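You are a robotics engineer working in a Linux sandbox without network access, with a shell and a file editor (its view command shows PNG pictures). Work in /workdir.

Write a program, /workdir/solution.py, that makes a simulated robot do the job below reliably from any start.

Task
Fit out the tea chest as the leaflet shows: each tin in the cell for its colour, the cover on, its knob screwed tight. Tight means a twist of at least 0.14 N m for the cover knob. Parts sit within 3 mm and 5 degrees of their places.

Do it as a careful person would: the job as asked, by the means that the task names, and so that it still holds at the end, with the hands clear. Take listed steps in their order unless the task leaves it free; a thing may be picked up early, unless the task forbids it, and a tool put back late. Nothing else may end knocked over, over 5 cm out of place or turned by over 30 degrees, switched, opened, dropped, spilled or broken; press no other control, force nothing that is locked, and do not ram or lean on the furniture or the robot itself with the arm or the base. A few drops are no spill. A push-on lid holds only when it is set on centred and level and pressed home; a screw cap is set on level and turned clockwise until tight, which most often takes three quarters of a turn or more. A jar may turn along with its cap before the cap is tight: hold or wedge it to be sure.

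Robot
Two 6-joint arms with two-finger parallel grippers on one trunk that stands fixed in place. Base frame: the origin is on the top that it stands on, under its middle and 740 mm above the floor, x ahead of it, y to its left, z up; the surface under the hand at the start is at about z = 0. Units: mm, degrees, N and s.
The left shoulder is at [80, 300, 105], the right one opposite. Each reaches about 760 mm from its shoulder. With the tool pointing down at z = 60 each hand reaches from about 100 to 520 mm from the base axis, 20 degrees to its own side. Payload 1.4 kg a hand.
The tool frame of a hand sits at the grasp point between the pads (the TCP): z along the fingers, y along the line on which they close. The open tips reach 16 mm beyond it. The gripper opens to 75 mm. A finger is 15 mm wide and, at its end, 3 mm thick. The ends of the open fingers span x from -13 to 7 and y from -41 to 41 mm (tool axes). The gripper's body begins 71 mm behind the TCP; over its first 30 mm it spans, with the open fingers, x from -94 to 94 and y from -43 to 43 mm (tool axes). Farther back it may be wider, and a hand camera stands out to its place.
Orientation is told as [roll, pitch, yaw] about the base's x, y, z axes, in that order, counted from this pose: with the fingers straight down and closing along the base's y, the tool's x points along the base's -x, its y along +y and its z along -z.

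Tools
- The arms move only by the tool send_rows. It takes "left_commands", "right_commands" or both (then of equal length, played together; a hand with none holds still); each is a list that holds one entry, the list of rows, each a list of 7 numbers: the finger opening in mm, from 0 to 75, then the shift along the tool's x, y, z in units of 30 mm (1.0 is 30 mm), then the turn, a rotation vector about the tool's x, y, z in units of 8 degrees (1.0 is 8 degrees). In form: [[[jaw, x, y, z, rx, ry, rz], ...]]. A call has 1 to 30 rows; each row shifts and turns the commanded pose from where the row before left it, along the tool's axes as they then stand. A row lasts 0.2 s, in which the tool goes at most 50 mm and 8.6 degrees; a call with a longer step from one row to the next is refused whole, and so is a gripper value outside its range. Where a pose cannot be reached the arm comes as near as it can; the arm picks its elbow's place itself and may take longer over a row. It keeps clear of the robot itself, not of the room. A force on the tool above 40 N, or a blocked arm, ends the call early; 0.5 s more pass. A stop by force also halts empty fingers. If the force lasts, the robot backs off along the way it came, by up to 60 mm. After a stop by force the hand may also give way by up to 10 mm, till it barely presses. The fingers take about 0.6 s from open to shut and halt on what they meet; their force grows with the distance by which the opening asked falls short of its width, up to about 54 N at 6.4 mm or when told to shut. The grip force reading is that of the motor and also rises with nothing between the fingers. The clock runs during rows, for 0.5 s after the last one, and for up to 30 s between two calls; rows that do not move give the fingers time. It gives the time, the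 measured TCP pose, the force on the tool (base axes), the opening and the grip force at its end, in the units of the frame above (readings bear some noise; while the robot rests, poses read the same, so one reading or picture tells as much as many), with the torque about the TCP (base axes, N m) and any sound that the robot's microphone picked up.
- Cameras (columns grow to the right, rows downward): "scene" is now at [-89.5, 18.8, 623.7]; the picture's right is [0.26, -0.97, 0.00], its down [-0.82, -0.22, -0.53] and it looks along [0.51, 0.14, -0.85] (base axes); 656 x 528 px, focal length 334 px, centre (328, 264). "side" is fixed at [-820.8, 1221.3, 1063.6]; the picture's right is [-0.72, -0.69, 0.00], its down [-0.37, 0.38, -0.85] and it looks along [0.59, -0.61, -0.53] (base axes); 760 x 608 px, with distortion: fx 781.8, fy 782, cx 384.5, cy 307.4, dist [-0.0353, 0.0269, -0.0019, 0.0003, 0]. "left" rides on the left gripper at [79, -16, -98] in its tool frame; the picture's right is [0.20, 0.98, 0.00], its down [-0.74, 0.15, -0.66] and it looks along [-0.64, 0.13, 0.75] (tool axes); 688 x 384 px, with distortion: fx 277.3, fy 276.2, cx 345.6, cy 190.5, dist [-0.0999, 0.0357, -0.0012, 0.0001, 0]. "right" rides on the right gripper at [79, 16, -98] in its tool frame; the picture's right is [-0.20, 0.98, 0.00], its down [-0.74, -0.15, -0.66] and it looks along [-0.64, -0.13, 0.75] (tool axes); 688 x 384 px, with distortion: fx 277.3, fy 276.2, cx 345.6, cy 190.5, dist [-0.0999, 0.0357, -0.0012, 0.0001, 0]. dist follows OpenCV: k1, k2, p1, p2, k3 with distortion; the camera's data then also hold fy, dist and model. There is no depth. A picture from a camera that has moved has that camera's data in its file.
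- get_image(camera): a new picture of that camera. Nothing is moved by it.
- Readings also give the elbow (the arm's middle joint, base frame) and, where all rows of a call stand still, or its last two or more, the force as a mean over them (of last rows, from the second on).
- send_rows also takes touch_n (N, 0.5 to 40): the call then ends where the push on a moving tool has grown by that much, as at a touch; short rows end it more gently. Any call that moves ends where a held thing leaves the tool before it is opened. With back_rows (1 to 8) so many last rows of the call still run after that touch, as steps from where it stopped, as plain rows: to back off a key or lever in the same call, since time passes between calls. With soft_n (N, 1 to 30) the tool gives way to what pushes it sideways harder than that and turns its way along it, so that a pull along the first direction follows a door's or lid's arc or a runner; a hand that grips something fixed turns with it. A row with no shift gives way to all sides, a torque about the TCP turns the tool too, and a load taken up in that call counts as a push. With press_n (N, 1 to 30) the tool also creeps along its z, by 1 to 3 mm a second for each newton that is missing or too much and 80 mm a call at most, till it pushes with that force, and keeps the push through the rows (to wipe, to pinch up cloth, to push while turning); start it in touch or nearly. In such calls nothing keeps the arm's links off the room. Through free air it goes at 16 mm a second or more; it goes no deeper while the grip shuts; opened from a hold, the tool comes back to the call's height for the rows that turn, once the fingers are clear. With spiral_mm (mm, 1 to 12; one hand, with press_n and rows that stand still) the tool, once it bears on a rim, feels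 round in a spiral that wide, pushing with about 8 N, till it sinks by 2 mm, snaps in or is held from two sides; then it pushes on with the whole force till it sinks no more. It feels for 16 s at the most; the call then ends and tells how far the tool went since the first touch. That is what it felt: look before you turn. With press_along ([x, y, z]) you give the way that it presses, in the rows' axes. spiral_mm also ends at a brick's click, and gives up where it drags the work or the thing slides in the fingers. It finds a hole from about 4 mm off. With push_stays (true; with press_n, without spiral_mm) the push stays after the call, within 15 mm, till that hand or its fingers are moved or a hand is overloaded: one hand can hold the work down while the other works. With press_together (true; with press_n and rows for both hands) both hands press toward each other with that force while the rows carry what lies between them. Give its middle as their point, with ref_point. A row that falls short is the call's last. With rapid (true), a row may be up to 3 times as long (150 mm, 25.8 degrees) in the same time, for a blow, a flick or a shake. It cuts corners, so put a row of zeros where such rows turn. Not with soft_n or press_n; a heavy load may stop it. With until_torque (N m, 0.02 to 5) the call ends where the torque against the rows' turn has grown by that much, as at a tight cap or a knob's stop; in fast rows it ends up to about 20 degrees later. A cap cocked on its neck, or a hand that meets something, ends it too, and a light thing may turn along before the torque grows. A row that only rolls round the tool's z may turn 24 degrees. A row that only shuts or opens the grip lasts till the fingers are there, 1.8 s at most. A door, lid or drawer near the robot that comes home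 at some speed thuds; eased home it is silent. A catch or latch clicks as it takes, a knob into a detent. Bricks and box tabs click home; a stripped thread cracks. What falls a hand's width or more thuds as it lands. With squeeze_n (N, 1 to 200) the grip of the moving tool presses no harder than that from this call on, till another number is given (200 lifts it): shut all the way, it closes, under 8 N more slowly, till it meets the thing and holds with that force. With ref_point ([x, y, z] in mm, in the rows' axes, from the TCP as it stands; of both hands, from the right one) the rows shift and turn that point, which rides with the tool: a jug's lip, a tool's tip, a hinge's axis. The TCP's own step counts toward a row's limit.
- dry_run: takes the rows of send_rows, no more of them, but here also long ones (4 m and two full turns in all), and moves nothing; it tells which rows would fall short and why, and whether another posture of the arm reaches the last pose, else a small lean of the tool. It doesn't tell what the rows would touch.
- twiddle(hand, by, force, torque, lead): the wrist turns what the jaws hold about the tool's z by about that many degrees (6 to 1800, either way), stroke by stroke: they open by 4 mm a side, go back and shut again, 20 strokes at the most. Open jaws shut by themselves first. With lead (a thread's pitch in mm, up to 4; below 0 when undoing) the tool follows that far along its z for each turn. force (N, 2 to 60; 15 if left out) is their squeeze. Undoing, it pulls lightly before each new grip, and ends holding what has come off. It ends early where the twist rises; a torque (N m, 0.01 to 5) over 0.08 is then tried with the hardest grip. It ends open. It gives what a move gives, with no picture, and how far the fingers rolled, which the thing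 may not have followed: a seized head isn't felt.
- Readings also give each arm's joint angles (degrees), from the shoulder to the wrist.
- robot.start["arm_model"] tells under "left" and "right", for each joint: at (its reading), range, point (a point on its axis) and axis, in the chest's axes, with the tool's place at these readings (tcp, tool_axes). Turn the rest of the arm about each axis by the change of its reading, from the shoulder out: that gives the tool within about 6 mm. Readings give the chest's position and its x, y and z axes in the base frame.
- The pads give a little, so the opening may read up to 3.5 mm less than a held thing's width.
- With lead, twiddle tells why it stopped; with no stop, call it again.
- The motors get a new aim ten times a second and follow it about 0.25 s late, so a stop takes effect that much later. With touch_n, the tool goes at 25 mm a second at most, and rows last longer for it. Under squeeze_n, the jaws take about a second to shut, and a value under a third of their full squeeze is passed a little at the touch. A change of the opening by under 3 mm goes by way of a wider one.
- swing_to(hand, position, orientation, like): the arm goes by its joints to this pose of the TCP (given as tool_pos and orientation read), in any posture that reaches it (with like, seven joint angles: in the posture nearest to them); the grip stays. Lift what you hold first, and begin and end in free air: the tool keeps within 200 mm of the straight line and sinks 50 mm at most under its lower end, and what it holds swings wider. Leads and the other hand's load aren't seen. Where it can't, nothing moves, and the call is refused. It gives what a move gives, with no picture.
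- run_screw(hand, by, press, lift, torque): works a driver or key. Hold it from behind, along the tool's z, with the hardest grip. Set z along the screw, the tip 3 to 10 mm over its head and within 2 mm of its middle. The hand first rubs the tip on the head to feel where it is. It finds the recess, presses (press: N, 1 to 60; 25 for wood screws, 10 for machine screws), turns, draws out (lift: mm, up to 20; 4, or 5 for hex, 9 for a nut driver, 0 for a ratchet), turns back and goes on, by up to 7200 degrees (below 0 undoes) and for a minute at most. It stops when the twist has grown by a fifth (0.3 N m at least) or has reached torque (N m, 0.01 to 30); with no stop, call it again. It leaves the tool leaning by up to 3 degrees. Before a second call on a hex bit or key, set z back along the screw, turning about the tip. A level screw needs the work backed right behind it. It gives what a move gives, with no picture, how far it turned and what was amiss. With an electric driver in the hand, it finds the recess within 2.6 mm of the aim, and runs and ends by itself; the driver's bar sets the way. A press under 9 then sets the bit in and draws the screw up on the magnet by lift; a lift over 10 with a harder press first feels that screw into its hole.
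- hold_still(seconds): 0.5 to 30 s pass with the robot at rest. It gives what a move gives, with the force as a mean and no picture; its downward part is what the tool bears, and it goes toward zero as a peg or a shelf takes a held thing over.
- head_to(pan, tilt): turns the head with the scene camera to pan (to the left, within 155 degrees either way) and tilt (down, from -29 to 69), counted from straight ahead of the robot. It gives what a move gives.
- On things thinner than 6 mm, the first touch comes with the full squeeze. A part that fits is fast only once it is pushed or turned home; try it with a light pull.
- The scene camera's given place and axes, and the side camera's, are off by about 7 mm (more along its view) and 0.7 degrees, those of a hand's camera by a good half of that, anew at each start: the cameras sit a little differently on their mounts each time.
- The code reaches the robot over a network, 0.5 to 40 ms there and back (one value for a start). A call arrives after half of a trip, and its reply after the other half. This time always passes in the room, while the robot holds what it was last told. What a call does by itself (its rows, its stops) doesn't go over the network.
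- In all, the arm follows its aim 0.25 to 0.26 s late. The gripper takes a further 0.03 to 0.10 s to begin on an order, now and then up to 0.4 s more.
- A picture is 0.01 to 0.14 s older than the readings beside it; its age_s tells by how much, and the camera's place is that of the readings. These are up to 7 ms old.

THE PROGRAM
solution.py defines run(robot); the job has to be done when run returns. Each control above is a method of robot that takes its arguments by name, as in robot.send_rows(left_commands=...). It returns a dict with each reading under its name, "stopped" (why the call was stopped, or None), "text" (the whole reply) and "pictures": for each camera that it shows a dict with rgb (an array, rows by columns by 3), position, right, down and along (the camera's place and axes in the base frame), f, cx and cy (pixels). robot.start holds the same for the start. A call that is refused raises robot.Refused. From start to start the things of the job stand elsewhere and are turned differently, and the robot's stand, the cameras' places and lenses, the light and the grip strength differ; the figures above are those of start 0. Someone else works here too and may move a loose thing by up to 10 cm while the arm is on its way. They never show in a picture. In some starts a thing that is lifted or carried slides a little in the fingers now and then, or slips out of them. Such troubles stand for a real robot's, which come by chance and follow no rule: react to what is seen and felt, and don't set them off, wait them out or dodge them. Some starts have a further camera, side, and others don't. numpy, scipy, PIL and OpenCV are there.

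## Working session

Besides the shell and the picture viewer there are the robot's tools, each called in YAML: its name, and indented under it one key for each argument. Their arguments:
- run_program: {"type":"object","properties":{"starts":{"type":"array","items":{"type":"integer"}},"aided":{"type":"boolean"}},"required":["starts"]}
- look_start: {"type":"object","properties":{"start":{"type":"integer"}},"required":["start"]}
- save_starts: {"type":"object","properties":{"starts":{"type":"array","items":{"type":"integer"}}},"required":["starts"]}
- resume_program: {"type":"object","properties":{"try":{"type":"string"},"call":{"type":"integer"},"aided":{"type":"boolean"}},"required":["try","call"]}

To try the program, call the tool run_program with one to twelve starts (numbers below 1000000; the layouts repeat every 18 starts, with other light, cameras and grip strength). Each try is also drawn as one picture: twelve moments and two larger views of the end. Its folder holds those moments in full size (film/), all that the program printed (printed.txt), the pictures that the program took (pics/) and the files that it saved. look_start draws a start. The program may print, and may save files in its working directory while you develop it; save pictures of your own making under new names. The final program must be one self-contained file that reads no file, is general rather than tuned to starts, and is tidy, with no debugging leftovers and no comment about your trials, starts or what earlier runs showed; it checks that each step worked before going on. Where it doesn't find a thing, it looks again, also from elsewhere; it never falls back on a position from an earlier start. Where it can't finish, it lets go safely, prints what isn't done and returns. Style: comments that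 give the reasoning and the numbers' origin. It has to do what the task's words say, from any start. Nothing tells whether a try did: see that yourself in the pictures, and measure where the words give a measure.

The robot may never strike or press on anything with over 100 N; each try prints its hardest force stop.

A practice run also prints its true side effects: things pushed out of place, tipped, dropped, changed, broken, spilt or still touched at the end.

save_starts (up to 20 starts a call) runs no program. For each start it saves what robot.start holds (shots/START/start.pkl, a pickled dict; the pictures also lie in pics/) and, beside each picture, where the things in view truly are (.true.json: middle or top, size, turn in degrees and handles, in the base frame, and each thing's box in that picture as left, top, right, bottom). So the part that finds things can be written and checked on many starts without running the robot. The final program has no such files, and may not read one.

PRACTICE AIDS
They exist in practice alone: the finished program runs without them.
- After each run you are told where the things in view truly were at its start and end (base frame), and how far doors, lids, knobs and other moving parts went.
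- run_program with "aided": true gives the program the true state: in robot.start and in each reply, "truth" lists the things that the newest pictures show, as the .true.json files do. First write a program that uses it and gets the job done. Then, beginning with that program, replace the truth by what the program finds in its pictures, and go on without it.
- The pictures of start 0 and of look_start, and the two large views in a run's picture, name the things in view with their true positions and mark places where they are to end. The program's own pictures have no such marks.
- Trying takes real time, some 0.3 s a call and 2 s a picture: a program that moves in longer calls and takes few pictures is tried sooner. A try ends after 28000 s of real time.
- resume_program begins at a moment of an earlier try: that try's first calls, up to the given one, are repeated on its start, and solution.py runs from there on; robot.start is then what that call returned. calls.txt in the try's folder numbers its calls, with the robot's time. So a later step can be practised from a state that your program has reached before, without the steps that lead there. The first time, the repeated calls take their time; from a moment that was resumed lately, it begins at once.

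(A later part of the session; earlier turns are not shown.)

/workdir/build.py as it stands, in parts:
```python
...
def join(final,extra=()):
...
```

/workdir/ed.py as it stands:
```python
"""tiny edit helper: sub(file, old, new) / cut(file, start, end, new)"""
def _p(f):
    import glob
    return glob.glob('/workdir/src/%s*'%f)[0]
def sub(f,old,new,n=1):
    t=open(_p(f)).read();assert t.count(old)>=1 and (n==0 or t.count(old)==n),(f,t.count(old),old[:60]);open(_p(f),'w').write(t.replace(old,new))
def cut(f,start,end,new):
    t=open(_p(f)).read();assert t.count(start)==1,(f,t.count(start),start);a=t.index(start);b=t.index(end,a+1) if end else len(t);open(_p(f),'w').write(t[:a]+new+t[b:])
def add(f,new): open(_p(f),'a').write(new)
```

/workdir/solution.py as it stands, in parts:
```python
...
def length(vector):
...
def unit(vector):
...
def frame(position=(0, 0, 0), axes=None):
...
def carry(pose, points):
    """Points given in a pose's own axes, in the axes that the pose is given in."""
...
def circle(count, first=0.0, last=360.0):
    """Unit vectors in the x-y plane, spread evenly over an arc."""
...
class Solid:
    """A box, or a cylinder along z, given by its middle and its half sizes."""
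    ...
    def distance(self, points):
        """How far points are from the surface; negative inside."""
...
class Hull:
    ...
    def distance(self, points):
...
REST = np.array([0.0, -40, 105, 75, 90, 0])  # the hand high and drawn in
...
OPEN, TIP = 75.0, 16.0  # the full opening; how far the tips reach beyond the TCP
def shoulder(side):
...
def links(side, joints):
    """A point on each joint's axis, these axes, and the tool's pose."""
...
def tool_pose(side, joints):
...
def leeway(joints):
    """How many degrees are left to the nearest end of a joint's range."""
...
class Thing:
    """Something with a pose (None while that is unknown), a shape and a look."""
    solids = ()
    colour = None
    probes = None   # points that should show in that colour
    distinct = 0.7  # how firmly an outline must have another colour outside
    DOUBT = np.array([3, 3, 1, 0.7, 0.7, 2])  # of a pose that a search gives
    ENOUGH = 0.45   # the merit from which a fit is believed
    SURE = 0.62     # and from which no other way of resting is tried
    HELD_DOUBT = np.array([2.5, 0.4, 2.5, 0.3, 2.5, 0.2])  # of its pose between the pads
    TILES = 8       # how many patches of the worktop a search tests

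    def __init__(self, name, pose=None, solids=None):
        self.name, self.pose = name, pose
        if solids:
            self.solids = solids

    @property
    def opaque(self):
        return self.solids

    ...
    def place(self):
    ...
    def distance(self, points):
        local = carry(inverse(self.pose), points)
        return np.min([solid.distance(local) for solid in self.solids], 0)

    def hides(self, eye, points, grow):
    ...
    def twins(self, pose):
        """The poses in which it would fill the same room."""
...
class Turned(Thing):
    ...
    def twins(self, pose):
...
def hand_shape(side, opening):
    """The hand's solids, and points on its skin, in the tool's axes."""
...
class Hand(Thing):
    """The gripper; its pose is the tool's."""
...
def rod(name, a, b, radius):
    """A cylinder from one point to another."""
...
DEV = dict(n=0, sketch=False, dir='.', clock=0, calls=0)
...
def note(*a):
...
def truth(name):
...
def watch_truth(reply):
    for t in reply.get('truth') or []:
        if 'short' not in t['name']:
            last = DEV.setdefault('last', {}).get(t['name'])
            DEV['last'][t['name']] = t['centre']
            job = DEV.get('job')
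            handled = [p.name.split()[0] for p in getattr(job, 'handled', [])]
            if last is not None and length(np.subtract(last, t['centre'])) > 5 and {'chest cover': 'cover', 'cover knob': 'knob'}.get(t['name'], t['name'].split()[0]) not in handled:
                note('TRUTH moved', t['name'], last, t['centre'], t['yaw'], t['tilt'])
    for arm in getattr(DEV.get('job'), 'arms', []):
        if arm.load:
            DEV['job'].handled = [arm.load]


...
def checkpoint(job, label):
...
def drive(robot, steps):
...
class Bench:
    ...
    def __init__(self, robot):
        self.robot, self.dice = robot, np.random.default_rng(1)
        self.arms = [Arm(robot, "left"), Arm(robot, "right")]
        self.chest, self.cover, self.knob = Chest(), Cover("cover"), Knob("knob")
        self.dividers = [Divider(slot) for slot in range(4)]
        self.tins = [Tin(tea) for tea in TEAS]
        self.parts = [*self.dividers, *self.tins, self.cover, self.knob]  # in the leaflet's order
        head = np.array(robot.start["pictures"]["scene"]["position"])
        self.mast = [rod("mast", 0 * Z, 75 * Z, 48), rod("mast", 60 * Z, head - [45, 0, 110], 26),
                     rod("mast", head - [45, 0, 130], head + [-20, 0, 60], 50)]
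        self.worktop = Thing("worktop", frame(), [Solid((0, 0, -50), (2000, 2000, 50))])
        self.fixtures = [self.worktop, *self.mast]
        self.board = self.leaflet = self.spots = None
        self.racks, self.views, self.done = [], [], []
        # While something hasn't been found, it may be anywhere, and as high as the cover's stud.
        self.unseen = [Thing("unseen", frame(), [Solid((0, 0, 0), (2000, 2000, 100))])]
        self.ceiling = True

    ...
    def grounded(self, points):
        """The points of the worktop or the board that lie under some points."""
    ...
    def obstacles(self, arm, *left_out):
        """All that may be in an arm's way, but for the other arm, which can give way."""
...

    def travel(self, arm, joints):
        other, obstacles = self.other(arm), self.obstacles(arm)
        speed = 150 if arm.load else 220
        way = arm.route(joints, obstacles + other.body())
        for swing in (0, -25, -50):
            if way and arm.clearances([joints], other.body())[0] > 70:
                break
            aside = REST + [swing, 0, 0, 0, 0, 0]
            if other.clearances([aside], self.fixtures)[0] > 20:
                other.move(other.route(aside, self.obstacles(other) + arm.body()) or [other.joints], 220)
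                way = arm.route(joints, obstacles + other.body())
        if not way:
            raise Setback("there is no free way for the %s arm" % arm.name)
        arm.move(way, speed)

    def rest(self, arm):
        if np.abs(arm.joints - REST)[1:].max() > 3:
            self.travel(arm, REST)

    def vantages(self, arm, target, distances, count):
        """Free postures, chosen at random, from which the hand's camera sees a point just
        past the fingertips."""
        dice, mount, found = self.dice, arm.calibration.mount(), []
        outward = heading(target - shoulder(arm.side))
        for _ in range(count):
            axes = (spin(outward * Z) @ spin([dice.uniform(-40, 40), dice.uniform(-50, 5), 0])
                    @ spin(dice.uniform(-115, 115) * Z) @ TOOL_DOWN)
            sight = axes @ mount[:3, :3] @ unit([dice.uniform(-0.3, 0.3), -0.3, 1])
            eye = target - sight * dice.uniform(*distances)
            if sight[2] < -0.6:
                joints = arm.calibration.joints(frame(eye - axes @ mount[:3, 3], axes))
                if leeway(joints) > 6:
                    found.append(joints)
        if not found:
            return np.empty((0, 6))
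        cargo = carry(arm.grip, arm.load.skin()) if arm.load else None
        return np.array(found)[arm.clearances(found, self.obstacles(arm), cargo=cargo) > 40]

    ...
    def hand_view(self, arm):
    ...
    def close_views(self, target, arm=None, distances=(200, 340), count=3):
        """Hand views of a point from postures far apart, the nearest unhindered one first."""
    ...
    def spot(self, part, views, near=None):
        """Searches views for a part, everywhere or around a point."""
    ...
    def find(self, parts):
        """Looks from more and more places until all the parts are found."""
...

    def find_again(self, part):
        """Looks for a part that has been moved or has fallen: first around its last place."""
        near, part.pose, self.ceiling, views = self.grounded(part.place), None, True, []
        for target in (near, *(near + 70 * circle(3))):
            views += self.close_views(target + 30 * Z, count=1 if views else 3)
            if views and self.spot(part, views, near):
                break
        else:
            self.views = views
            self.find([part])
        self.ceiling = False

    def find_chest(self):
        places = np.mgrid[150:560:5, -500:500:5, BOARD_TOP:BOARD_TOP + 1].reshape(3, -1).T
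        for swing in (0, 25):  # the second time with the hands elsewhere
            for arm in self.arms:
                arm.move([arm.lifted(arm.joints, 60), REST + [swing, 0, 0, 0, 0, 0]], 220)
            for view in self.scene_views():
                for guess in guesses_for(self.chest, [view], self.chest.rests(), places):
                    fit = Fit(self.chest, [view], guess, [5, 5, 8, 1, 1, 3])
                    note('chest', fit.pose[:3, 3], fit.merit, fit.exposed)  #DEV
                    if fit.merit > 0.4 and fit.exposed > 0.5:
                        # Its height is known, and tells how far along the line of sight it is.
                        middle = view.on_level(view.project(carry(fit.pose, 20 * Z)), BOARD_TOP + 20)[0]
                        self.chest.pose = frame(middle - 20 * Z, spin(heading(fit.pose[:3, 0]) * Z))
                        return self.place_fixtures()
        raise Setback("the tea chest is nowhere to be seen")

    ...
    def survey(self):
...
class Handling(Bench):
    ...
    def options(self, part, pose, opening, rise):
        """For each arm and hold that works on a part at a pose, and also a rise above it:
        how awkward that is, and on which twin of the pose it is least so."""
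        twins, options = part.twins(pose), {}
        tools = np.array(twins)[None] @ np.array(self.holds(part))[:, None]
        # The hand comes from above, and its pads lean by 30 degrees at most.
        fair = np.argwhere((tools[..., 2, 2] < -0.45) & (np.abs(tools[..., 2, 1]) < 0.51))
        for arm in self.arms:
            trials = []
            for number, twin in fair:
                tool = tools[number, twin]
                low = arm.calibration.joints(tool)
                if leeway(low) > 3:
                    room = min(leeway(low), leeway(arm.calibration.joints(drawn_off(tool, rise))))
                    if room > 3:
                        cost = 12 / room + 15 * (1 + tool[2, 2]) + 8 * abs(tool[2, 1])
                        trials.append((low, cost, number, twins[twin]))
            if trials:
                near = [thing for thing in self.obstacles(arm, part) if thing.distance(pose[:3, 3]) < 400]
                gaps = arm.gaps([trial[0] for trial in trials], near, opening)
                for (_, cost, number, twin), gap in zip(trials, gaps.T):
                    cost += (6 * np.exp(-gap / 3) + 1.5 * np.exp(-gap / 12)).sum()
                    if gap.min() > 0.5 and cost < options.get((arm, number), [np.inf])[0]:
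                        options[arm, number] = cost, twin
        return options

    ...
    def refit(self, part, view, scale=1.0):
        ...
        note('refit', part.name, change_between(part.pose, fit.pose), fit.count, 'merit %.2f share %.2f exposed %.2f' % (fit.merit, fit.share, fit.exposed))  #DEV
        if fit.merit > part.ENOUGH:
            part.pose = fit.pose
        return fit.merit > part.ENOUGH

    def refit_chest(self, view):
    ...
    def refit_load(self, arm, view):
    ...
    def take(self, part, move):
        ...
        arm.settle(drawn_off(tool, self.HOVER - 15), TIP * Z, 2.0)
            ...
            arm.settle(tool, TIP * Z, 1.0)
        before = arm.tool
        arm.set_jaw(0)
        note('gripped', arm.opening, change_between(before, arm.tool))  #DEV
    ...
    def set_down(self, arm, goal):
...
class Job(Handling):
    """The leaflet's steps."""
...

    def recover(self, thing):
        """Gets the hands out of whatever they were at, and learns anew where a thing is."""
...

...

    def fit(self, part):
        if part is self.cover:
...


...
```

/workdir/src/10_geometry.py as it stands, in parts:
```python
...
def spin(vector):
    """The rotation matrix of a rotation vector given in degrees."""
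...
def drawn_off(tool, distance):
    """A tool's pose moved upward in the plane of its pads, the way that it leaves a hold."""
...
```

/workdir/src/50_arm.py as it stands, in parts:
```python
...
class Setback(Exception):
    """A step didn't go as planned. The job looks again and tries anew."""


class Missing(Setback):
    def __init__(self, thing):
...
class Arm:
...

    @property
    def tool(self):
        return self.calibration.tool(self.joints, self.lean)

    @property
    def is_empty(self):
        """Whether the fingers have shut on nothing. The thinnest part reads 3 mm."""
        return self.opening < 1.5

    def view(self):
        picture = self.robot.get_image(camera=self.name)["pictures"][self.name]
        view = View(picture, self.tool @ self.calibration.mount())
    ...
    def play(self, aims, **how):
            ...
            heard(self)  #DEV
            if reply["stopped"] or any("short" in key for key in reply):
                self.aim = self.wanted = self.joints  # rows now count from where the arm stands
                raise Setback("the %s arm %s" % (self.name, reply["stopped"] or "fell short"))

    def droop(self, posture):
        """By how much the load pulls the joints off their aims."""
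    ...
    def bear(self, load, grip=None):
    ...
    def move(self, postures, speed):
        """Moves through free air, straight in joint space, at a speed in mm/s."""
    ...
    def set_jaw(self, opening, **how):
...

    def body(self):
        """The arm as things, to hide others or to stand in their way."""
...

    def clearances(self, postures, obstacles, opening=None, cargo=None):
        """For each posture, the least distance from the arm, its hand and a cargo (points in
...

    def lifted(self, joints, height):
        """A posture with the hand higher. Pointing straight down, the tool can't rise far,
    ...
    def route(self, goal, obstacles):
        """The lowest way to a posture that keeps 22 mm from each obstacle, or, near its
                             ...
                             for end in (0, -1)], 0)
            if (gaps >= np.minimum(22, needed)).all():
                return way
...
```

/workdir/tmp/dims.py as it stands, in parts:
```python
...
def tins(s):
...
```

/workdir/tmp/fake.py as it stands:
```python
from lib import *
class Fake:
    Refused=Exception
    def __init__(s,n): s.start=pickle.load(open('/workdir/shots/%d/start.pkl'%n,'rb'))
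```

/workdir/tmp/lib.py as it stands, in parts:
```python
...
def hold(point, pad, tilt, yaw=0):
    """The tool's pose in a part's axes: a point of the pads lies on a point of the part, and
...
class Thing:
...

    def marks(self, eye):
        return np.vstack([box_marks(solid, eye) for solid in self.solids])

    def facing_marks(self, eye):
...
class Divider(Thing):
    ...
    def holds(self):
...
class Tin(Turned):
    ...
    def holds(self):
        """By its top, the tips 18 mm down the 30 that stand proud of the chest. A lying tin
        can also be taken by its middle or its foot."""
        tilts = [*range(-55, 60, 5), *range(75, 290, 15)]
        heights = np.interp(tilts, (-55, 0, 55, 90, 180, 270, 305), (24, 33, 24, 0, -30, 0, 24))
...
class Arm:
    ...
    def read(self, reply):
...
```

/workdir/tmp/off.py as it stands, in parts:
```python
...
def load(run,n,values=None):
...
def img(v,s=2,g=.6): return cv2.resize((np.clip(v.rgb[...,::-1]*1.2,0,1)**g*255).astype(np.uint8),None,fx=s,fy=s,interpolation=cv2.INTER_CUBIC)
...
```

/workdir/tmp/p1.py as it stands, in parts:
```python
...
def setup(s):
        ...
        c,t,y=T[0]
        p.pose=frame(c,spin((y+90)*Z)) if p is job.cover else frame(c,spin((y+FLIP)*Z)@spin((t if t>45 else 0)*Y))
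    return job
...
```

```bash
cd /workdir && ./lg 020_start25 'plan long' 150 | grep -B2 -E "confirm" | grep -v '^--' | head -33; ./lg 020_start25 'plan ginger' 170 | head -14;  ./lg 020_start25 'plan earl' 170 | head -16
```

```text
[142 201] chest [0.13 -0.16 -0.75 0.08 -0.22 0.] 185 0.99 [0.08 0.09 0.11 0.07 0.12 0.05]
[142 201] refit long divider [-0 0.6 -0.01 -0.01 -0 -0.06] 22 merit 0.31 share 1.00 exposed 0.12
[142 201] confirm long divider False [0 0 0 0 0 0.]
[175 251] chest [-0.51 -0.45 -1.25 -0.05 -0.12 0.13] 251 0.96 [0.06 0.05 0.08 0.07 0.08 0.04]
[175 251] refit short divider 1 [-0 0.23 -0 -0 -0 -0.16] 23 merit 0.55 share 1.00 exposed 0.22
[175 251] confirm short divider 1 True [-0 0.23 -0 -0 -0 -0.16]
[211 303] chest [-0.47 -0.23 -1.03 0.03 -0.22 -0.03] 270 0.92 [0.06 0.05 0.06 0.05 0.07 0.04]
[211 303] refit short divider 2 [-0 -0.4 0.01 0.01 -0 -0.01] 24 merit 0.58 share 1.00 exposed 0.23
[211 303] confirm short divider 2 True [-0 -0.4 0.01 0.01 -0 -0.01]
[251 357] chest [-0.4 -0.24 -1.76 0.14 -0.06 0.31] 260 0.88 [0.06 0.05 0.07 0.05 0.08 0.03]
[251 357] refit short divider 3 [-0 0.29 -0 -0.01 0 0.08] 20 merit 0.48 share 1.00 exposed 0.19
[251 357] confirm short divider 3 True [-0 0.29 -0 -0.01 0 0.08]
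[272 393] chest [-1.1 1.33 -1.45 -0.18 -0.29 0.01] 78 0.87 [0.14 0.08 0.16 0.12 0.12 0.13]
[272 393] refit breakfast tin [-2.67 0.53 -0.46 -0.29 0.7 0.] 81 merit 0.84 share 0.84 exposed 0.74
[272 393] confirm breakfast tin True [-2.67 0.53 -0.46 -0.29 0.7 0.]
[300 431] chest [-0.15 0.02 -1.77 0.14 -0.19 -0.02] 129 0.77 [0.09 0.13 0.16 0.08 0.11 0.06]
[300 431] refit ginger tin [-0.52 -0.34 0.17 -0.53 0.18 0.] 87 merit 0.43 share 0.92 exposed 0.74
[300 431] confirm ginger tin False [0 0 0 0 0 0.]
[320 463] chest [-0.58 0.68 -1.25 0.1 0.13 0.01] 182 0.93 [0.05 0.07 0.12 0.07 0.07 0.04]
[320 463] refit lemon tin [0.47 -0.77 -0.07 0.09 0.4 0.] 103 merit 0.90 share 0.90 exposed 0.91
[320 463] confirm lemon tin True [0.47 -0.77 -0.07 0.09 0.4 0.]
[340 490] chest [0.43 -0.03 -0.85 0.06 0.08 -0.01] 135 0.90 [0.08 0.08 0.16 0.09 0.07 0.06]
[340 490] refit mint tin [0.52 -1 -0.39 0.03 0.46 -0.] 103 merit 0.93 share 0.93 exposed 0.87
[340 490] confirm mint tin True [0.52 -1 -0.39 0.03 0.46 -0.]
[375 545] chest [0.99 -0.9 -1.66 -0.36 -0.07 -0.01] 183 0.88 [0.1 0.06 0.07 0.06 0.1 0.07]
[375 545] refit jasmine tin [-0.43 0.39 0.67 -0.04 0.39 0.] 84 merit 0.89 share 0.89 exposed 0.73
[375 545] confirm jasmine tin True [-0.43 0.39 0.67 -0.04 0.39 0.]
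[412 601] chest [-0.28 0.11 -1.02 0.06 -0.08 -0.03] 202 0.81 [0.07 0.08 0.1 0.06 0.08 0.03]
[412 601] refit earl grey tin [0.01 2.81 -0.1 -0.05 0.42 -0.] 96 merit 0.97 share 0.97 exposed 0.77
[412 601] confirm earl grey tin True [0.01 2.81 -0.1 -0.05 0.42 -0.]
[440 642] chest [0.29 0.14 -1.82 -0.12 0.08 -0.05] 168 0.85 [0.09 0.05 0.07 0.05 0.08 0.05]
[440 642] refit berry tin [2.43 -1 0.08 -0.55 0.1 -0.] 84 merit 0.94 share 0.94 exposed 0.69
[440 642] confirm berry tin True [2.43 -1 0.08 -0.55 0.1 -0.]
[272 393] plan ginger tin 30 37 4.7
[272 393] -> right home 4.7 tilt 15 [1.93 0 30.03] [23 12 102 51 93 14.] [48 39 60 66 85 -20.]
[276 400] refit ginger tin [0.46 0.71 0.14 0.31 -0.05 -0.] 107 merit 0.86 share 0.86 exposed 0.97
[277 402] settled 0 [0.48 -0.22 -0.38] [-0.3 0.12 0.06]
[278 404] at hold [-0.27 -0.15 -1.45 -0.06 0.14 0.11]
[279 405] gripped 46.8 [0.3 -0.19 0.82 0.01 -0.01 -0.09]
[280 405] TRUTH moved ginger tea tin [374.0, -164.0, 43.0] [372.0, -165.0, 71.0] 45.0 0
[280 407] CHECKPOINT held ginger tin real 1121 cpu 144
[284 412] load ginger tin [-0.14 0.16 1.48 0.02 0.2 0.] 91 0.87 [0.12 0.05 0.14 0.09 0.12 0.2] w 46.8
[284 412] chest [0.53 -0.18 -1.58 0.08 -0.3 0.23] 126 0.79 [0.1 0.19 0.27 0.11 0.12 0.07]
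[293 422] settled 7 [1.03 0.2 0.01] [0.18 -0.23 -0.05]
[294 424] tin [0.18 0.6 25.61]
[295 426] tin [0.14 0.87 -0.5]
[300 431] chest [-0.15 0.02 -1.77 0.14 -0.19 -0.02] 129 0.77 [0.09 0.13 0.16 0.08 0.11 0.06]
[375 545] plan earl grey tin 43 22 6.0
[375 545] -> left home 6.0 tilt 5 [1.99 0 32.36] [87 37 70 70 107 -108.] [55 20 90 70 95 -87.]
[379 562] REPLY send_rows None {'left hand out of reach, approached as far as the arm can': 'row 27 (row 27: the arm would meet the other arm; short by 7.0 mm and 2.0 deg
[382 565] refit earl grey tin [-0.36 0.18 0.64 0.19 0.35 -0.] 105 merit 0.81 share 0.81 exposed 1.00
[385 568] settled 2 [0.21 -1.01 2.65] [-0.25 0.07 -0.11]
[386 570] at hold [4.31 -1.97 1.26 -0.08 -0.53 -0.84]
[388 572] settled 1 [-0.19 -0.63 0.26] [-0.02 -0.12 -0.14]
[389 573] gripped 46.8 [-0.46 1.91 -0.29 -0.43 0.32 0.17]
[390 573] TRUTH moved earl grey tea tin [178.0, -146.0, 39.0] [185.0, -146.0, 68.0] 61.0 12
[390 575] CHECKPOINT held earl grey tin real 1273 cpu 163
[394 580] load earl grey tin [0.17 -0.19 -0.65 -0.26 0.12 -0.] 97 0.98 [0.12 0.05 0.16 0.1 0.14 0.2] w 46.8
[394 580] chest [-0.74 1.24 -1.15 0.06 -0.18 0.08] 195 0.87 [0.06 0.08 0.12 0.06 0.06 0.03]
[398 584] settled 3 [0.19 0.24 0.16] [0.59 -0.04 -0.22]
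[399 586] tin [-1.66 5.01 37.33]
[402 589] settled 1 [-0.14 0.03 -1.56] [0.35 0.01 -0.34]
[403 590] tin [-1.48 4.81 37.]
```

```bash
cd /workdir/tmp && cat sheet.py | head -20; cat > c1.py <<'EOF'
from off import *
run='020_start25'
ims=[img(load(run,n),1) for n in (142,175,300,440)]
cv2.imwrite('c1.jpg',np.vstack([np.hstack(ims[:2]),np.hstack(ims[2:])]))
EOF
python3 c1.py
```

```text
import cv2,sys,numpy as np
def sheet(files,out,cols=3,scale=1.0,labels=None):
    ims=[cv2.imread(f) if isinstance(f,str) else f for f in files]
    ims=[cv2.resize(i,None,fx=scale,fy=scale,interpolation=cv2.INTER_AREA if scale<1 else cv2.INTER_CUBIC) for i in ims]
    h=max(i.shape[0] for i in ims);w=max(i.shape[1] for i in ims)
    rows=(len(ims)+cols-1)//cols
    S=np.zeros((rows*h,cols*w,3),np.uint8)
    for k,i in enumerate(ims):
        S[k//cols*h:k//cols*h+i.shape[0],k%cols*w:k%cols*w+i.shape[1]]=i
        t=labels[k] if labels else (files[k][-34:] if isinstance(files[k],str) else str(k))
        cv2.putText(S,t,(k%cols*w+4,k//cols*h+14),0,0.45,(0,255,255),1)
    cv2.imwrite(out,S)
if __name__=='__main__':
    sheet(sys.argv[4:],sys.argv[1],int(sys.argv[2]),float(sys.argv[3]))
```

View /workdir/tmp/c1.jpg

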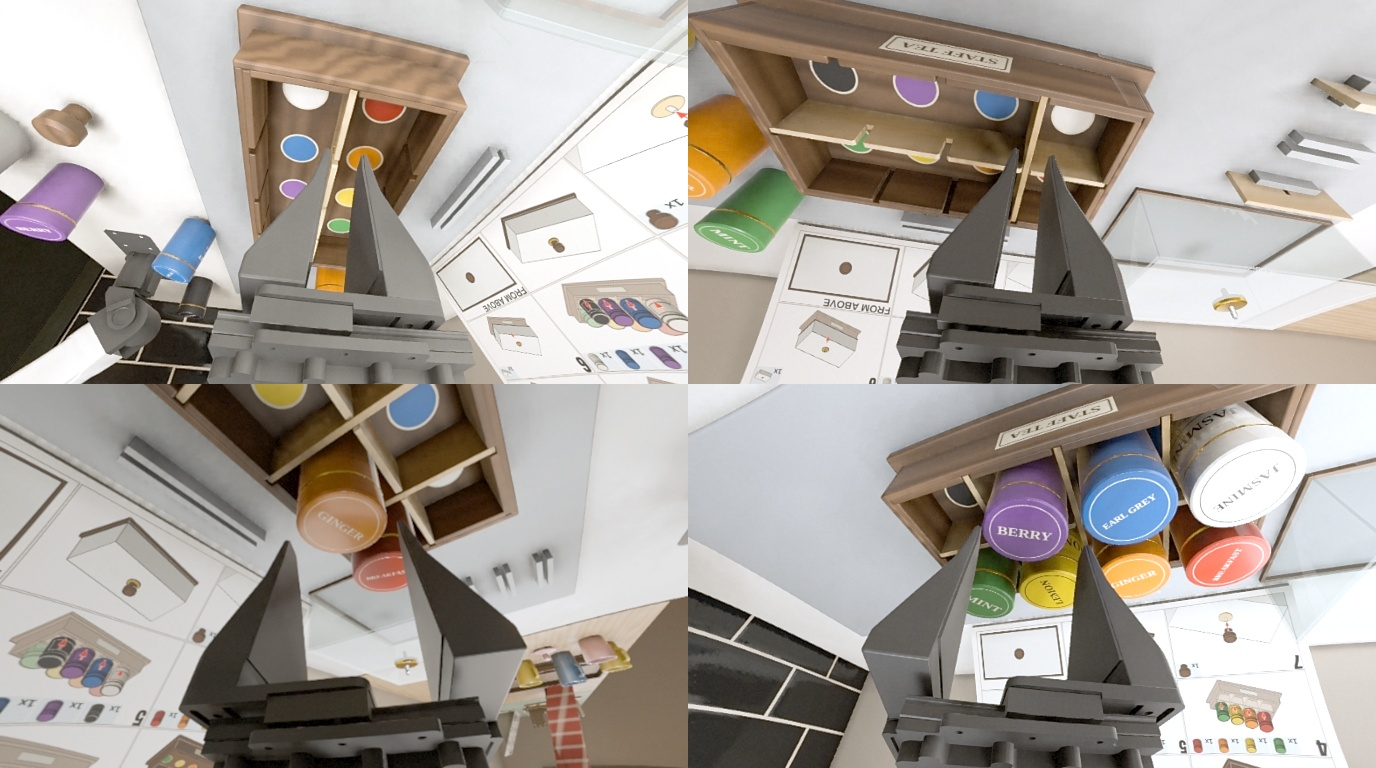

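```bash
cd /workdir && cat > tmp/x.py <<'EOF'
from ed import *
sub('40','''    TILES = 8       # how many patches of the worktop a search tests
''','''    TILES = 8       # how many patches of the worktop a search tests
    margin = 0.0    # room to keep free around it
''')
sub('40','''        return np.min([solid.distance(local) for solid in self.solids], 0)
''','''        return np.min([solid.distance(local) for solid in self.solids], 0) - self.margin
''')
sub('50','''            if reply["stopped"] or any("short" in key for key in reply):
                self.aim = self.wanted = self.joints  # rows now count from where the arm stands
                raise Setback("the %s arm %s" % (self.name, reply["stopped"] or "fell short"))
''','''            if reply["stopped"] or "short by" in reply["text"]:
                self.aim = self.wanted = self.joints  # rows now count from where the arm stands
                if self.load and self.is_empty or "left the tool" in reply["text"]:
                    raise Missing(self.load)
                raise Setback("the %s arm %s" % (self.name, reply["stopped"] or "fell short"))
''')
sub('50','''                if self.load and self.is_empty or "left the tool" in reply["text"]:
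                    raise Missing(self.load)
''','''                if "left the tool" in reply["text"]:
                    self.check_load(gone=True)
''')
sub('50','''    def droop(self, posture):''','''            self.check_load(gone=self.is_empty)

    def check_load(self, gone):
        load = self.load
        if load and gone:
            self.bear(None)
            raise Missing(load)

    def droop(self, posture):''')
sub('50','''or "fell short"))

            self.check_load''','''or "fell short"))
            self.check_load''')
cut('50','''    def body(self):''','''    def clearances''','''    def body(self, joints=None, margin=0.0):
        """The arm as things, to hide others or to stand in their way. The first two are its foot."""
        joints = self.joints if joints is None else joints
        points = carry(self.calibration.foot(), links(self.side, joints + self.calibration.values[:6])[0])
        spans = [(points[0] * [1, 1, 0], points[0] + 40 * Z, 52)]
        for a, b, radius in ((1, 2, 50), (2, 3, 50), (3, 4, 48)):
            over = 35 * unit(points[b] - points[a])
            spans.append((points[a] - over, points[b] + over, radius))
        pieces = [Thing("arm's plate", frame(spans[0][0]), [Solid((0, 0, 0), (38, 102, 4))]),
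                  *[rod("arm", *span) for span in spans],
                  Hand(self.side, self.opening, self.calibration.tool(joints))]
        for piece in pieces:
            piece.margin = margin
        return pieces

''')
sub('50','''    def lifted(self, joints, height):''','''    def spares_foot(self, posture):
        """The robot keeps the hand about 12 mm off the arm's foot, going by its bare readings."""
        tool = tool_pose(self.side, posture)
        foot = Solid(shoulder(self.side) * [1, 1, 0], (52, 52, 145), is_round=True)
        return (foot.distance(tool[:3, 3]) > 220
                or foot.distance(carry(tool, hand_shape(self.side, OPEN)[1])).min() > 13)

    def lifted(self, joints, height):''')
sub('50','''            if (gaps >= np.minimum(22, needed)).all():''','''            if (gaps >= np.minimum(22, needed)).all() and all(map(self.spares_foot, postures[1:-1])):''')
sub('60','''                if leeway(joints) > 6:''','''                if leeway(joints) > 6 and arm.spares_foot(joints):''')
sub('70','''                    if room > 3:''','''                    if room > 3 and arm.spares_foot(low):''')
sub('70','''                        trials.append((low, cost, number, twins[twin]))''','''                        cost += sum(8 * np.exp(-length(low - joints) / 25)
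                                    for one, joints in self.mishaps if one is arm)
                        trials.append((low, cost, number, twins[twin]))''')
sub('60','''        self.racks, self.views, self.done = [], [], []
''','''        self.racks, self.views, self.done = [], [], []
        self.mishaps = []   # (arm, posture) where the present step went wrong; these are shunned
        self.origin = None  # where the part in hand was taken from
''')
cut('60','''    def travel(self''','''    def rest(self''','''    def travel(self, arm, joints):
        """Takes an arm to a posture. The other one first steps aside if it must."""
        other = self.other(arm)
        asides = [REST + [swing, 0, 0, 0, 0, 0] for swing in (0, -25, -50)]
        asides = [other.joints, *itertools.compress(asides, other.clearances(asides, self.fixtures) > 20)]
        for aside in sorted(asides, key=lambda one: -min(arm.clearances([joints], other.body(one)[2:])[0], 80)):
            way = arm.route(joints, self.obstacles(arm) + other.body(aside, 20))
            if way and aside is not other.joints:
                retreat = other.route(aside, self.obstacles(other) + arm.body(margin=20))
                if not retreat:
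                    continue
                other.move(retreat, other.pace)
            if way:
                return arm.move(way, arm.pace)
        raise Setback("there is no free way for the %s arm" % arm.name)

''')
sub('50','''    def view(self):
''','''    @property
    def pace(self):
        """The speed for long ways, in mm/s."""
        return 150 if self.load else 220

    def view(self):
''')
sub('70','''        if fit.merit > part.ENOUGH:
            part.pose = fit.pose
        return fit.merit > part.ENOUGH
''','''        # A glare may bleach it and the fingers may hide much of it, so its edges count most.
        is_there = fit.merit > part.ENOUGH or fit.share > 0.65 and fit.merit > 0.15
        if is_there:
            part.pose = fit.pose
        return is_there
''')
sub('70','''        before = arm.tool
        arm.set_jaw(0)''','''        before, self.origin = arm.tool, part.pose
        arm.set_jaw(0)''')
cut('80','''    def recover(self''','''    def fit(self''','''    def recover(self, missing):
        """Gets the hands out of whatever they were at, and looks for a thing that went missing."""
        for arm in self.arms:
            if not arm.load and arm.jaw == 0:
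                arm.set_jaw(min(arm.opening + 10, OPEN), squeeze_n=200)
            if arm.tool[2, 3] < 140:
                arm.move([arm.lifted(arm.joints, height) for height in (15, 30, 45)], 50)
        checkpoint(self, 'recover')  #DEV
        if self.holder:
            self.refit_load(self.holder, self.hand_view(self.holder))
        if missing and not any(arm.load is missing for arm in self.arms):
            self.find_again(missing)

    def persist(self, step, part):
        """Does a step, and after each setback looks again and begins it anew."""
        self.mishaps, setback = [], Missing(part) if part.pose is None else None
        for _ in range(8):
            try:
                if setback:
                    self.recover(setback.thing)
                return step()
            except Setback as latest:
                note('SETBACK', latest, truth(part.name))  #DEV
                setback = latest
                if not setback.thing:
                    self.mishaps += [(arm, arm.joints) for arm in self.arms]
        raise setback

''')
sub('50','''    """A step didn't go as planned. The job looks again and tries anew."""
''','''    """A step didn't go as planned. The job looks again and tries anew."""

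    thing = None
''')
cut('60','''    def find_again''','''    def find_chest''','''    def find_again(self, part):
        """Looks for a part that has been moved or has fallen: first around its last place."""
        last, part.pose, self.ceiling = part.pose, None, True
        for arm in self.arms:
            if not arm.load:
                arm.jaw = OPEN  # the fingers then hide least
        if last is not None:
            near = self.grounded(last[:3, 3])
            for target in (near, *(near + 70 * circle(3))):
                self.views += self.close_views(target + 30 * Z, count=1 if self.views else 3)
                if self.views and self.spot(part, self.views, near):
                    break
        if part.pose is None:
            self.find([part])
        self.views, self.ceiling = [], part.pose is None
        if part.pose is None:
            raise Missing(part)

''')
add('80','''
    def finish(self):
        """Puts back what is still in a hand, and takes the hands out of the way."""
        arm = self.holder
        for _ in range(3):
            with contextlib.suppress(Setback):
                self.recover(None)
                if self.holder:
                    self.set_down(arm, self.origin)
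                for one in self.arms:
                    self.rest(one)
                return


def run(robot):
    job = Job(robot)
    try:
        job.survey()
        for part in job.parts:
            job.fit(part)
    except (Setback, robot.Refused) as trouble:
        left = [part.name for part in job.parts if part not in job.done]
        print("Gave up: %s. Not done: %s." % (trouble, ", ".join(left)))
    job.finish()
''')
sub('45','''            handled = [p.name.split()[0] for p in getattr(job, 'handled', [])]''','''            handled = [p.name.split()[0] for p in getattr(job, 'handled', []) + [a.load for a in getattr(job, 'arms', []) if a.load]]''')
EOF
PYTHONPATH=. python3 tmp/x.py; cat > tmp/e1.py <<'EOF'
def run(robot):
    def steps(job):
        try:
            for p in job.parts:
                if p not in job.done:
                    job.fit(p)
        except Setback as e:
            note('NOT DONE', e)
        job.finish()
    drive(robot, steps)
EOF
./build.py tmp/e1.py; python3 -m pyflakes solution.py 2>&1 | head; grep -n "def play" -A32 src/50_arm.py | tail -22; cd tmp;  OMP_NUM_THREADS=1 timeout 200 python3 p1.py 7 1
```

```text
python3.13: No module named pyflakes
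162-            rows = [[float(self.jaw), *(change_between(a, b) / [30, 30, 30, 8, 8, 8]).tolist()]
163-                    for a, b in zip(poses, poses[1:])]
164-            reply = self.robot.send_rows(**{self.name + "_commands": [rows]}, **how)
165-            self.read(reply)
166-            self.aim = part[-1]
167-            heard(self)  #DEV
168-            if reply["stopped"] or "short by" in reply["text"]:
169-                self.aim = self.wanted = self.joints  # rows now count from where the arm stands
170-                if "left the tool" in reply["text"]:
171-                    self.check_load(gone=True)
172-                raise Setback("the %s arm %s" % (self.name, reply["stopped"] or "fell short"))
173-            self.check_load(gone=self.is_empty)
174-
175-    def check_load(self, gone):
176-        load = self.load
177-        if load and gone:
178-            self.bear(None)
179-            raise Missing(load)
180-
181-    def droop(self, posture):
182-        """By how much the load pulls the joints off their aims."""
183-        return load_torques(*links(self.side, posture), self.calibration.load) / STIFFNESS
7 15 l10:5 l5:5 l5:3 l10:4 r25:5 r15:5 r15:4 r10:3 r20:5 l15:6 l15:6 r5:9 l20:4 l15:4 18s
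1 115 l5:3 l5:5 l5:3 l5:3 r40:11 l5:3 r20:5 l15:4 FAIL r40:14 r20:10 r40:14 l20:4 l10:4 25s
```

```bash
cd /workdir && cat > tmp/x.py <<'EOF'
from ed import *
cut('40','''        tilts = [*range(-55, 60, 5), *range(75''','''
    def marks(self, eye):
        """Its outline''','''        ways = [(33 - abs(tilt) / 6, tilt) for tilt in range(-55, 60, 5)]
        ways += itertools.product((-24, 0, 24), (*range(-120, -59, 15), *range(60, 121, 15)))
        ways += [(-28, tilt) for tilt in range(135, 226, 15)]
        return [hold(height * Z, -2 * X, tilt) for height, tilt in ways]
''')
EOF
PYTHONPATH=. python3 tmp/x.py; ./build.py tmp/e1.py; cd tmp; rm log.txt; export OMP_NUM_THREADS=1; timeout 200 python3 p1.py 1 &  FLIP=180 timeout 200 python3 p1.py 1; wait; grep -A1 "plan jasm" log.txt | cut -c1-220
```

```text
1 115 l5:3 l5:5 l5:3 l5:3 r40:11 l5:3 r20:5 l15:4 FAIL r40:14 r20:10 r40:14 l20:4 l10:4 40s
1 115 l5:3 l5:5 l5:3 l5:3 r40:11 l5:3 r20:5 l15:4 FAIL r40:14 r20:10 r40:14 l20:4 l10:4 43s
[0 0] plan jasmine tin 0 32 inf
[0 0] plan jasmine tin 0 32 inf
[0 0] plan earl grey tin 24 16 13.6
```

```bash
cd /workdir/tmp && cat > s2.py <<'EOF'
from p1 import *
out,head=pickle.load(open('/workdir/runs/022_start7/dry.pkl','rb'))
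# which skin point is nearest, and where relative to the base
foot = Solid(shoulder(-1) * [1, 1, 0], (52, 52, 145), is_round=True)
S=hand_shape(-1,70)[1];R=[]
for k,side,q,oq,text in out:
    if k!='base': continue
    P=carry(tool_pose(-1,q),S);d=foot.distance(P);i=d.argmin();p=spin(-q[0]*Z)@(P[i]-foot.middle)
    if d[i]<13: R.append((round(d[i]),'HIT ' if 'meet' in text else 'free',S[i].round(),p.round(),q.round()))
for r in sorted(R,key=lambda r:r[0]): print(*r)
job=setup(1);p=job.tins[4];arm=job.arms[1]
B=[]
for h in p.holds():
  for tw in p.twins(p.pose):
    t=tw@h;q=arm.calibration.joints(t)
    if t[2,2]<-.45 and abs(t[2,1])<.7 and leeway(q)>2 and leeway(arm.calibration.joints(drawn_off(t,38)))>2:
        P=carry(tool_pose(-1,q),S);d=foot.distance(P)
        B.append((round(d.min()),S[d.argmin()].round(),round(P[d.argmin(),2]),round(P[:,2].min()),h[:3,3].round(),t[2,1].round(2),q.round()))
for b in sorted(B,key=lambda b:-b[0])[:6]: print(*b)
EOF
python3 s2.py | sed 's/  */ /g; s/\. / /g'
```

```text
-8 free [-97 44 -71.] [ 11 -43 118.] [ -54 -26 153 79 135 -109.]
-6 HIT [-97 -44 -71.] [ 45 11 136.] [-36 -54 143 82 53 81.]
-3 HIT [ 6 -35 16.] [ 34 -35 70.] [ 6 -25 139 81 98 25.]
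-2 HIT [ 8 49 -32.] [ 45 -21 84.] [ 30 -10 142 82 123 14.]
-1 free [-97 46 -53.] [ 40 -32 36.] [ 95 -3 154 60 132 -83.]
-1 free [ 104 -1 -115.] [ 5 46 144.] [-74 -28 148 54 67 11.]
1 free [ 104 35 -115.] [ 28 -45 129.] [ 26 -41 144 51 85 -33.]
4 HIT [-48 -58 -53.] [52 21 71.] [-56 -33 154 62 85 105.]
8 HIT [ -97 -44 -101.] [ 55 -24 85.] [ 26 -43 160 53 75 103.]
8 HIT [ 8 58 -53.] [ 43 -42 127.] [ 18 -37 142 73 102 -62.]
9 free [104 35 -83.] [ -1 -21 154.] [-50 -50 132 70 129 2.]
9 HIT [ 68 35 -115.] [ 15 -53 153.] [107 -37 151 57 122 -32.]
13 HIT [ 8 -58 -53.] [ 65 1 130.] [ 36 -17 135 83 115 92.]
19 [ 8 -53 -41.] 83 -13 [-1 0 22.] -0.64 [ 5 5 138 76 122 88.]
18 [ 6 -38 16.] 36 -12 [-1 0 22.] -0.64 [ -7 5 135 75 114 77.]
17 [104 -1 -83.] 142 -39 [ 2 0 26.] 0.5 [-68 30 131 74 61 -17.]
17 [ 8 -58 -53.] 96 -9 [-1 0 22.] -0.5 [ -9 -6 140 71 113 74.]
16 [-18 37 4.] 46 -11 [ 0 0 26.] 0.64 [ 4 5 137 77 93 -93.]
15 [-8 36 16.] 31 -9 [ 1 0 26.] 0.5 [ -11 -3 138 77 85 -106.]
```

```bash
cd /workdir/tmp && python3 -c "
import cv2,glob
print(glob.glob('../shots/1/pics/*.png'))
a=cv2.imread('../shots/1/pics/000_scene.png');cv2.imwrite('c1.jpg',cv2.resize(a[200:500,356:656],None,fx=2.5,fy=2.5,interpolation=cv2.INTER_CUBIC))"
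```

```text
['../shots/1/pics/000_scene.png', '../shots/1/pics/000_left.png', '../shots/1/pics/000_right.png', '../shots/1/pics/000_side.png']
```

View /workdir/tmp/c1.jpg

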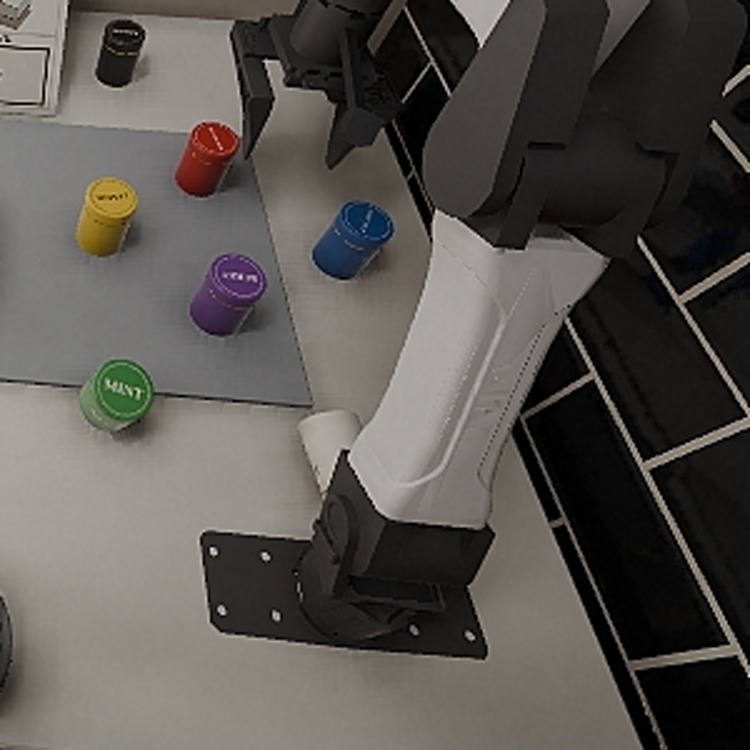

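```bash
cd /workdir/tmp && python3 - <<'EOF'
t=open('p1.py').read()
t=t.replace("        p.pose=frame(c,spin((y+90)","""        if 45<t<135:
            y+=90
            if (spin(y*Z)@X)@(c-job.chest.place)<0: y+=180
        p.pose=frame(c,spin((y+90)""")
open('p1.py','w').write(t)
EOF
rm log.txt; export OMP_NUM_THREADS=1; timeout 400 python3 p1.py 1 2 5 &  timeout 400 python3 p1.py 8 11 15 16; wait; grep -E "\-> (left|right) \(" log.txt | sed 's/  */ /g; s/\. / /g; s/array//g' | cut -c1-220
```

```text
1 115 l5:3 l5:5 l5:3 l5:3 r40:11 l5:3 r20:5 l15:4 FAIL r40:14 r20:10 r40:14 l20:4 l10:4 45s
2 -185 r5:3 r10:6 r10:4 r10:3 r15:3 r5:3 r55:15 r5:3 r20:4 r45:11>180,-651,t0 r15:6 r15:6 r35:8 r10:3 19s
8 -85 r5:3 l10:4 l15:5 r20:6 r10:6 r10:3 r5:3 r90:5>312,-571,t90 r10:3 r120:8>156,-51,t90 r15:6 r15:7 l30:6 r15:4 71s
11 -35 r10:4 l5:3 l10:4 l15:6 r15:4 r15:4 r10:3 r10:3 r45:14 r15:7 r15:6 r15:6 l25:5 r15:4 17s
5 15 l15:4 l5:3 l5:3 l10:4 r25:6 l15:4 r15:4 r10:3 r90:4>152,-59,t90 r15:9 r5:3>152,-59,t0 r15:6 l20:4 r130:27>428,-223,t90 66s
15 15 l10:5 l5:5 l5:3 l10:4 l15:4 r90:4>284,-471,t90 r15:4 r90:4>380,-483,t90 l10:3 r15:9 r15:7 r15:6 l20:4 l15:5 75s
16 115 l10:3 l5:4 l5:3 l5:3 r40:11 l10:3 r20:5 l15:4 r35:10 r40:14 l90:4>252,613,t90 r20:9 l20:4 l10:3 59s
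[0 0] -> right (([ 312 , -571 , 23.9]), ([-0.81, -0.59, 0 ])) 24.1 tilt 90 [ 0 0 -2.] [-45 39 74 66 90 45.] [-54 24 98 57 90 90.]
[0 0] -> right (([ 180., -651., 35.]), ([0., 0., 1.])) 22.4 tilt 45 [ 1.41 0 26.91] [-95 -5 138 51 45 -96.] [-94 26 106 52 45 84.]
[0 0] -> right (([156 , -51 , 23.9]), ([-0.5 , 0.87, 0 ])) 36.2 tilt 120 [-1 0 22.27] [-12 45 66 38 86 -7.] [ 65 -4 133 32 66 -51.]
[0 0] -> right (([152 , -59 , 23.9]), ([-0.1 , 0.99, 0 ])) 23.2 tilt 90 [ 0 0 -2.] [-45 10 117 53 90 41.] [ 73 9 117 53 90 -23.]
[0 0] -> right (([152., -59., 35.]), ([0., 0., 1.])) 14.1 tilt 5 [ 1.99 0 32.34] [ -7 -26 139 72 88 23.] [ 57 -4 123 61 85 97.]
[0 0] -> right (([ 284 , -471 , 23.9]), ([-0.98, -0.21, 0 ])) 24.2 tilt 90 [0 0 2.] [ 65 14 111 54 90 65.] [-31 12 114 53 90 -43.]
[0 0] -> right (([ 428 , -223 , 22.9]), ([-0.1 , 0.99, 0 ])) 51.5 tilt 130 [ -8.43 0 -17.07] [ 75 41 78 19 57 -33.] [-12 38 91 65 52 67.]
[0 0] -> right (([ 380 , -483 , 23.9]), ([-0.98, -0.21, 0 ])) 23.2 tilt 90 [0 0 2.] [ -18 26 94 59 90 -105.] [-26 31 87 61 90 -38.]
[0 0] -> left (([252 , 613 , 23.9]), ([-0.98, -0.21, 0 ])) 29.7 tilt 90 [0 0 2.] [ 67 17 107 55 90 61.] [-54 30 88 61 90 -42.]
```

```bash
cd /workdir/tmp && sed -i 's/^for r in sorted(R.*$//' s2.py && sed -i 's/t\[2,1\].round(2),q.round()))/t[2,1].round(2),q.round(),round(angle_between(h[:3,2],-Z)),[(o.name,round(g[0])) for o,g in zip(job.obstacles(arm,p),arm.gaps([q],job.obstacles(arm,p),70)) if g[0]<8]))/' s2.py && python3 s2.py | sed 's/  */ /g; s/\. / /g'
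```

```text
46 [ 6 35 16.] 20 -4 [ -1 0 -27.] 0.0 [ 1 26 122 77 95 -5.] 135 [('berry tin', -9), ('worktop', -6), ('board', -6)]
46 [ 6 35 16.] 14 -11 [ -1 0 -27.] -0.17 [ 4 26 123 77 100 5.] 135 [('berry tin', -13), ('worktop', -13), ('board', -8)]
46 [ 6 35 16.] 9 -18 [ -1 0 -27.] -0.34 [ 8 27 123 77 104 14.] 135 [('berry tin', -16), ('worktop', -20), ('board', -8)]
46 [ 6 35 16.] 26 -11 [ -1 0 -27.] 0.17 [ -2 27 121 78 90 -14.] 135 [('berry tin', -7), ('worktop', -13), ('board', -7)]
36 [104 35 -83.] 151 -7 [ -1 0 -22.] 0.5 [-14 19 126 75 78 -35.] 120 [('berry tin', -3), ('worktop', -9)]
27 [104 35 -83.] 130 -11 [ -1 0 -22.] 0.64 [-25 14 130 73 68 -46.] 105 [('worktop', -13)]
```

```bash
cd /workdir && cat > tmp/x.py <<'EOF'
from ed import *
cut('40','''        ways = [(33 - abs(tilt)''','''
    def marks(self, eye):
        """Its outline''','''        sideways = [(26, 70), (26, 90), (0, 75), (0, 90), (0, 105), (0, 120),
                    *[(-27, tilt) for tilt in (90, 105, 115, 120, 125, 130, 140, 160, 180)]]
        return ([hold((33 - abs(tilt) / 6) * Z, -2 * X, tilt) for tilt in range(-55, 60, 5)]
                + [hold(height * Z, 5 * Z, sense * tilt) for height, tilt in sideways for sense in (1, -1)])
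''')
EOF
PYTHONPATH=. python3 tmp/x.py; ./build.py tmp/e1.py; cd tmp; sed -i 's/for b in sorted(B,key=lambda b:-b\[0\])\[:6\]/for b in sorted([b for b in B if abs(b[5])<.2],key=lambda b:-b[0])[:10]/' s2.py; python3 s2.py | sed 's/  */ /g; s/\. / /g';  timeout 400 python3 p1.py 1
```

```text
45 [104 35 -83.] 164 0 [ -4 0 -30.] 0.17 [ -3 22 122 76 89 -15.] 130 [('berry tin', -9), ('worktop', -2), ('board', 4)]
41 [104 35 -83.] 160 8 [ -4 0 -30.] 0.0 [ 1 21 123 75 94 -5.] 130 [('berry tin', -9), ('worktop', 6), ('board', -2)]
41 [104 -1 -83.] 158 0 [ -4 0 -30.] -0.17 [ 5 21 124 75 100 4.] 130 [('berry tin', -16), ('worktop', -2), ('board', -8)]
34 [104 35 -83.] 161 6 [ -4 0 -30.] 0.17 [ -4 18 125 74 89 -15.] 125 [('berry tin', -11), ('worktop', 4)]
30 [104 35 -83.] 157 12 [ -4 0 -30.] 0.0 [ 1 16 126 73 94 -6.] 125 [('berry tin', -9), ('board', 8)]
29 [104 -1 -83.] 155 6 [ -4 0 -30.] -0.17 [ 5 16 126 72 100 4.] 125 [('berry tin', -11), ('worktop', 4), ('board', 0)]
22 [104 35 -83.] 158 6 [ -4 0 -30.] 0.17 [ -5 13 127 71 88 -16.] 120 [('berry tin', -10), ('worktop', 4)]
18 [104 35 -83.] 154 12 [ -4 0 -30.] 0.0 [ 0 11 128 70 94 -7.] 120 [('berry tin', -11)]
18 [104 -1 -83.] 152 6 [ -4 0 -30.] -0.17 [ 6 11 129 70 100 3.] 120 [('berry tin', -12), ('worktop', 4), ('board', 7)]
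13 [104 35 -83.] 158 6 [-4 0 -2.] 0.17 [ -6 8 134 70 89 -17.] 120 [('berry tin', 0), ('worktop', 4)]
1 115 l5:3 l5:5 l5:3 l5:3 r40:11 l5:3 r20:5 l15:4 FAIL r40:14 r20:10 r40:14 l20:4 l10:4 42s
```

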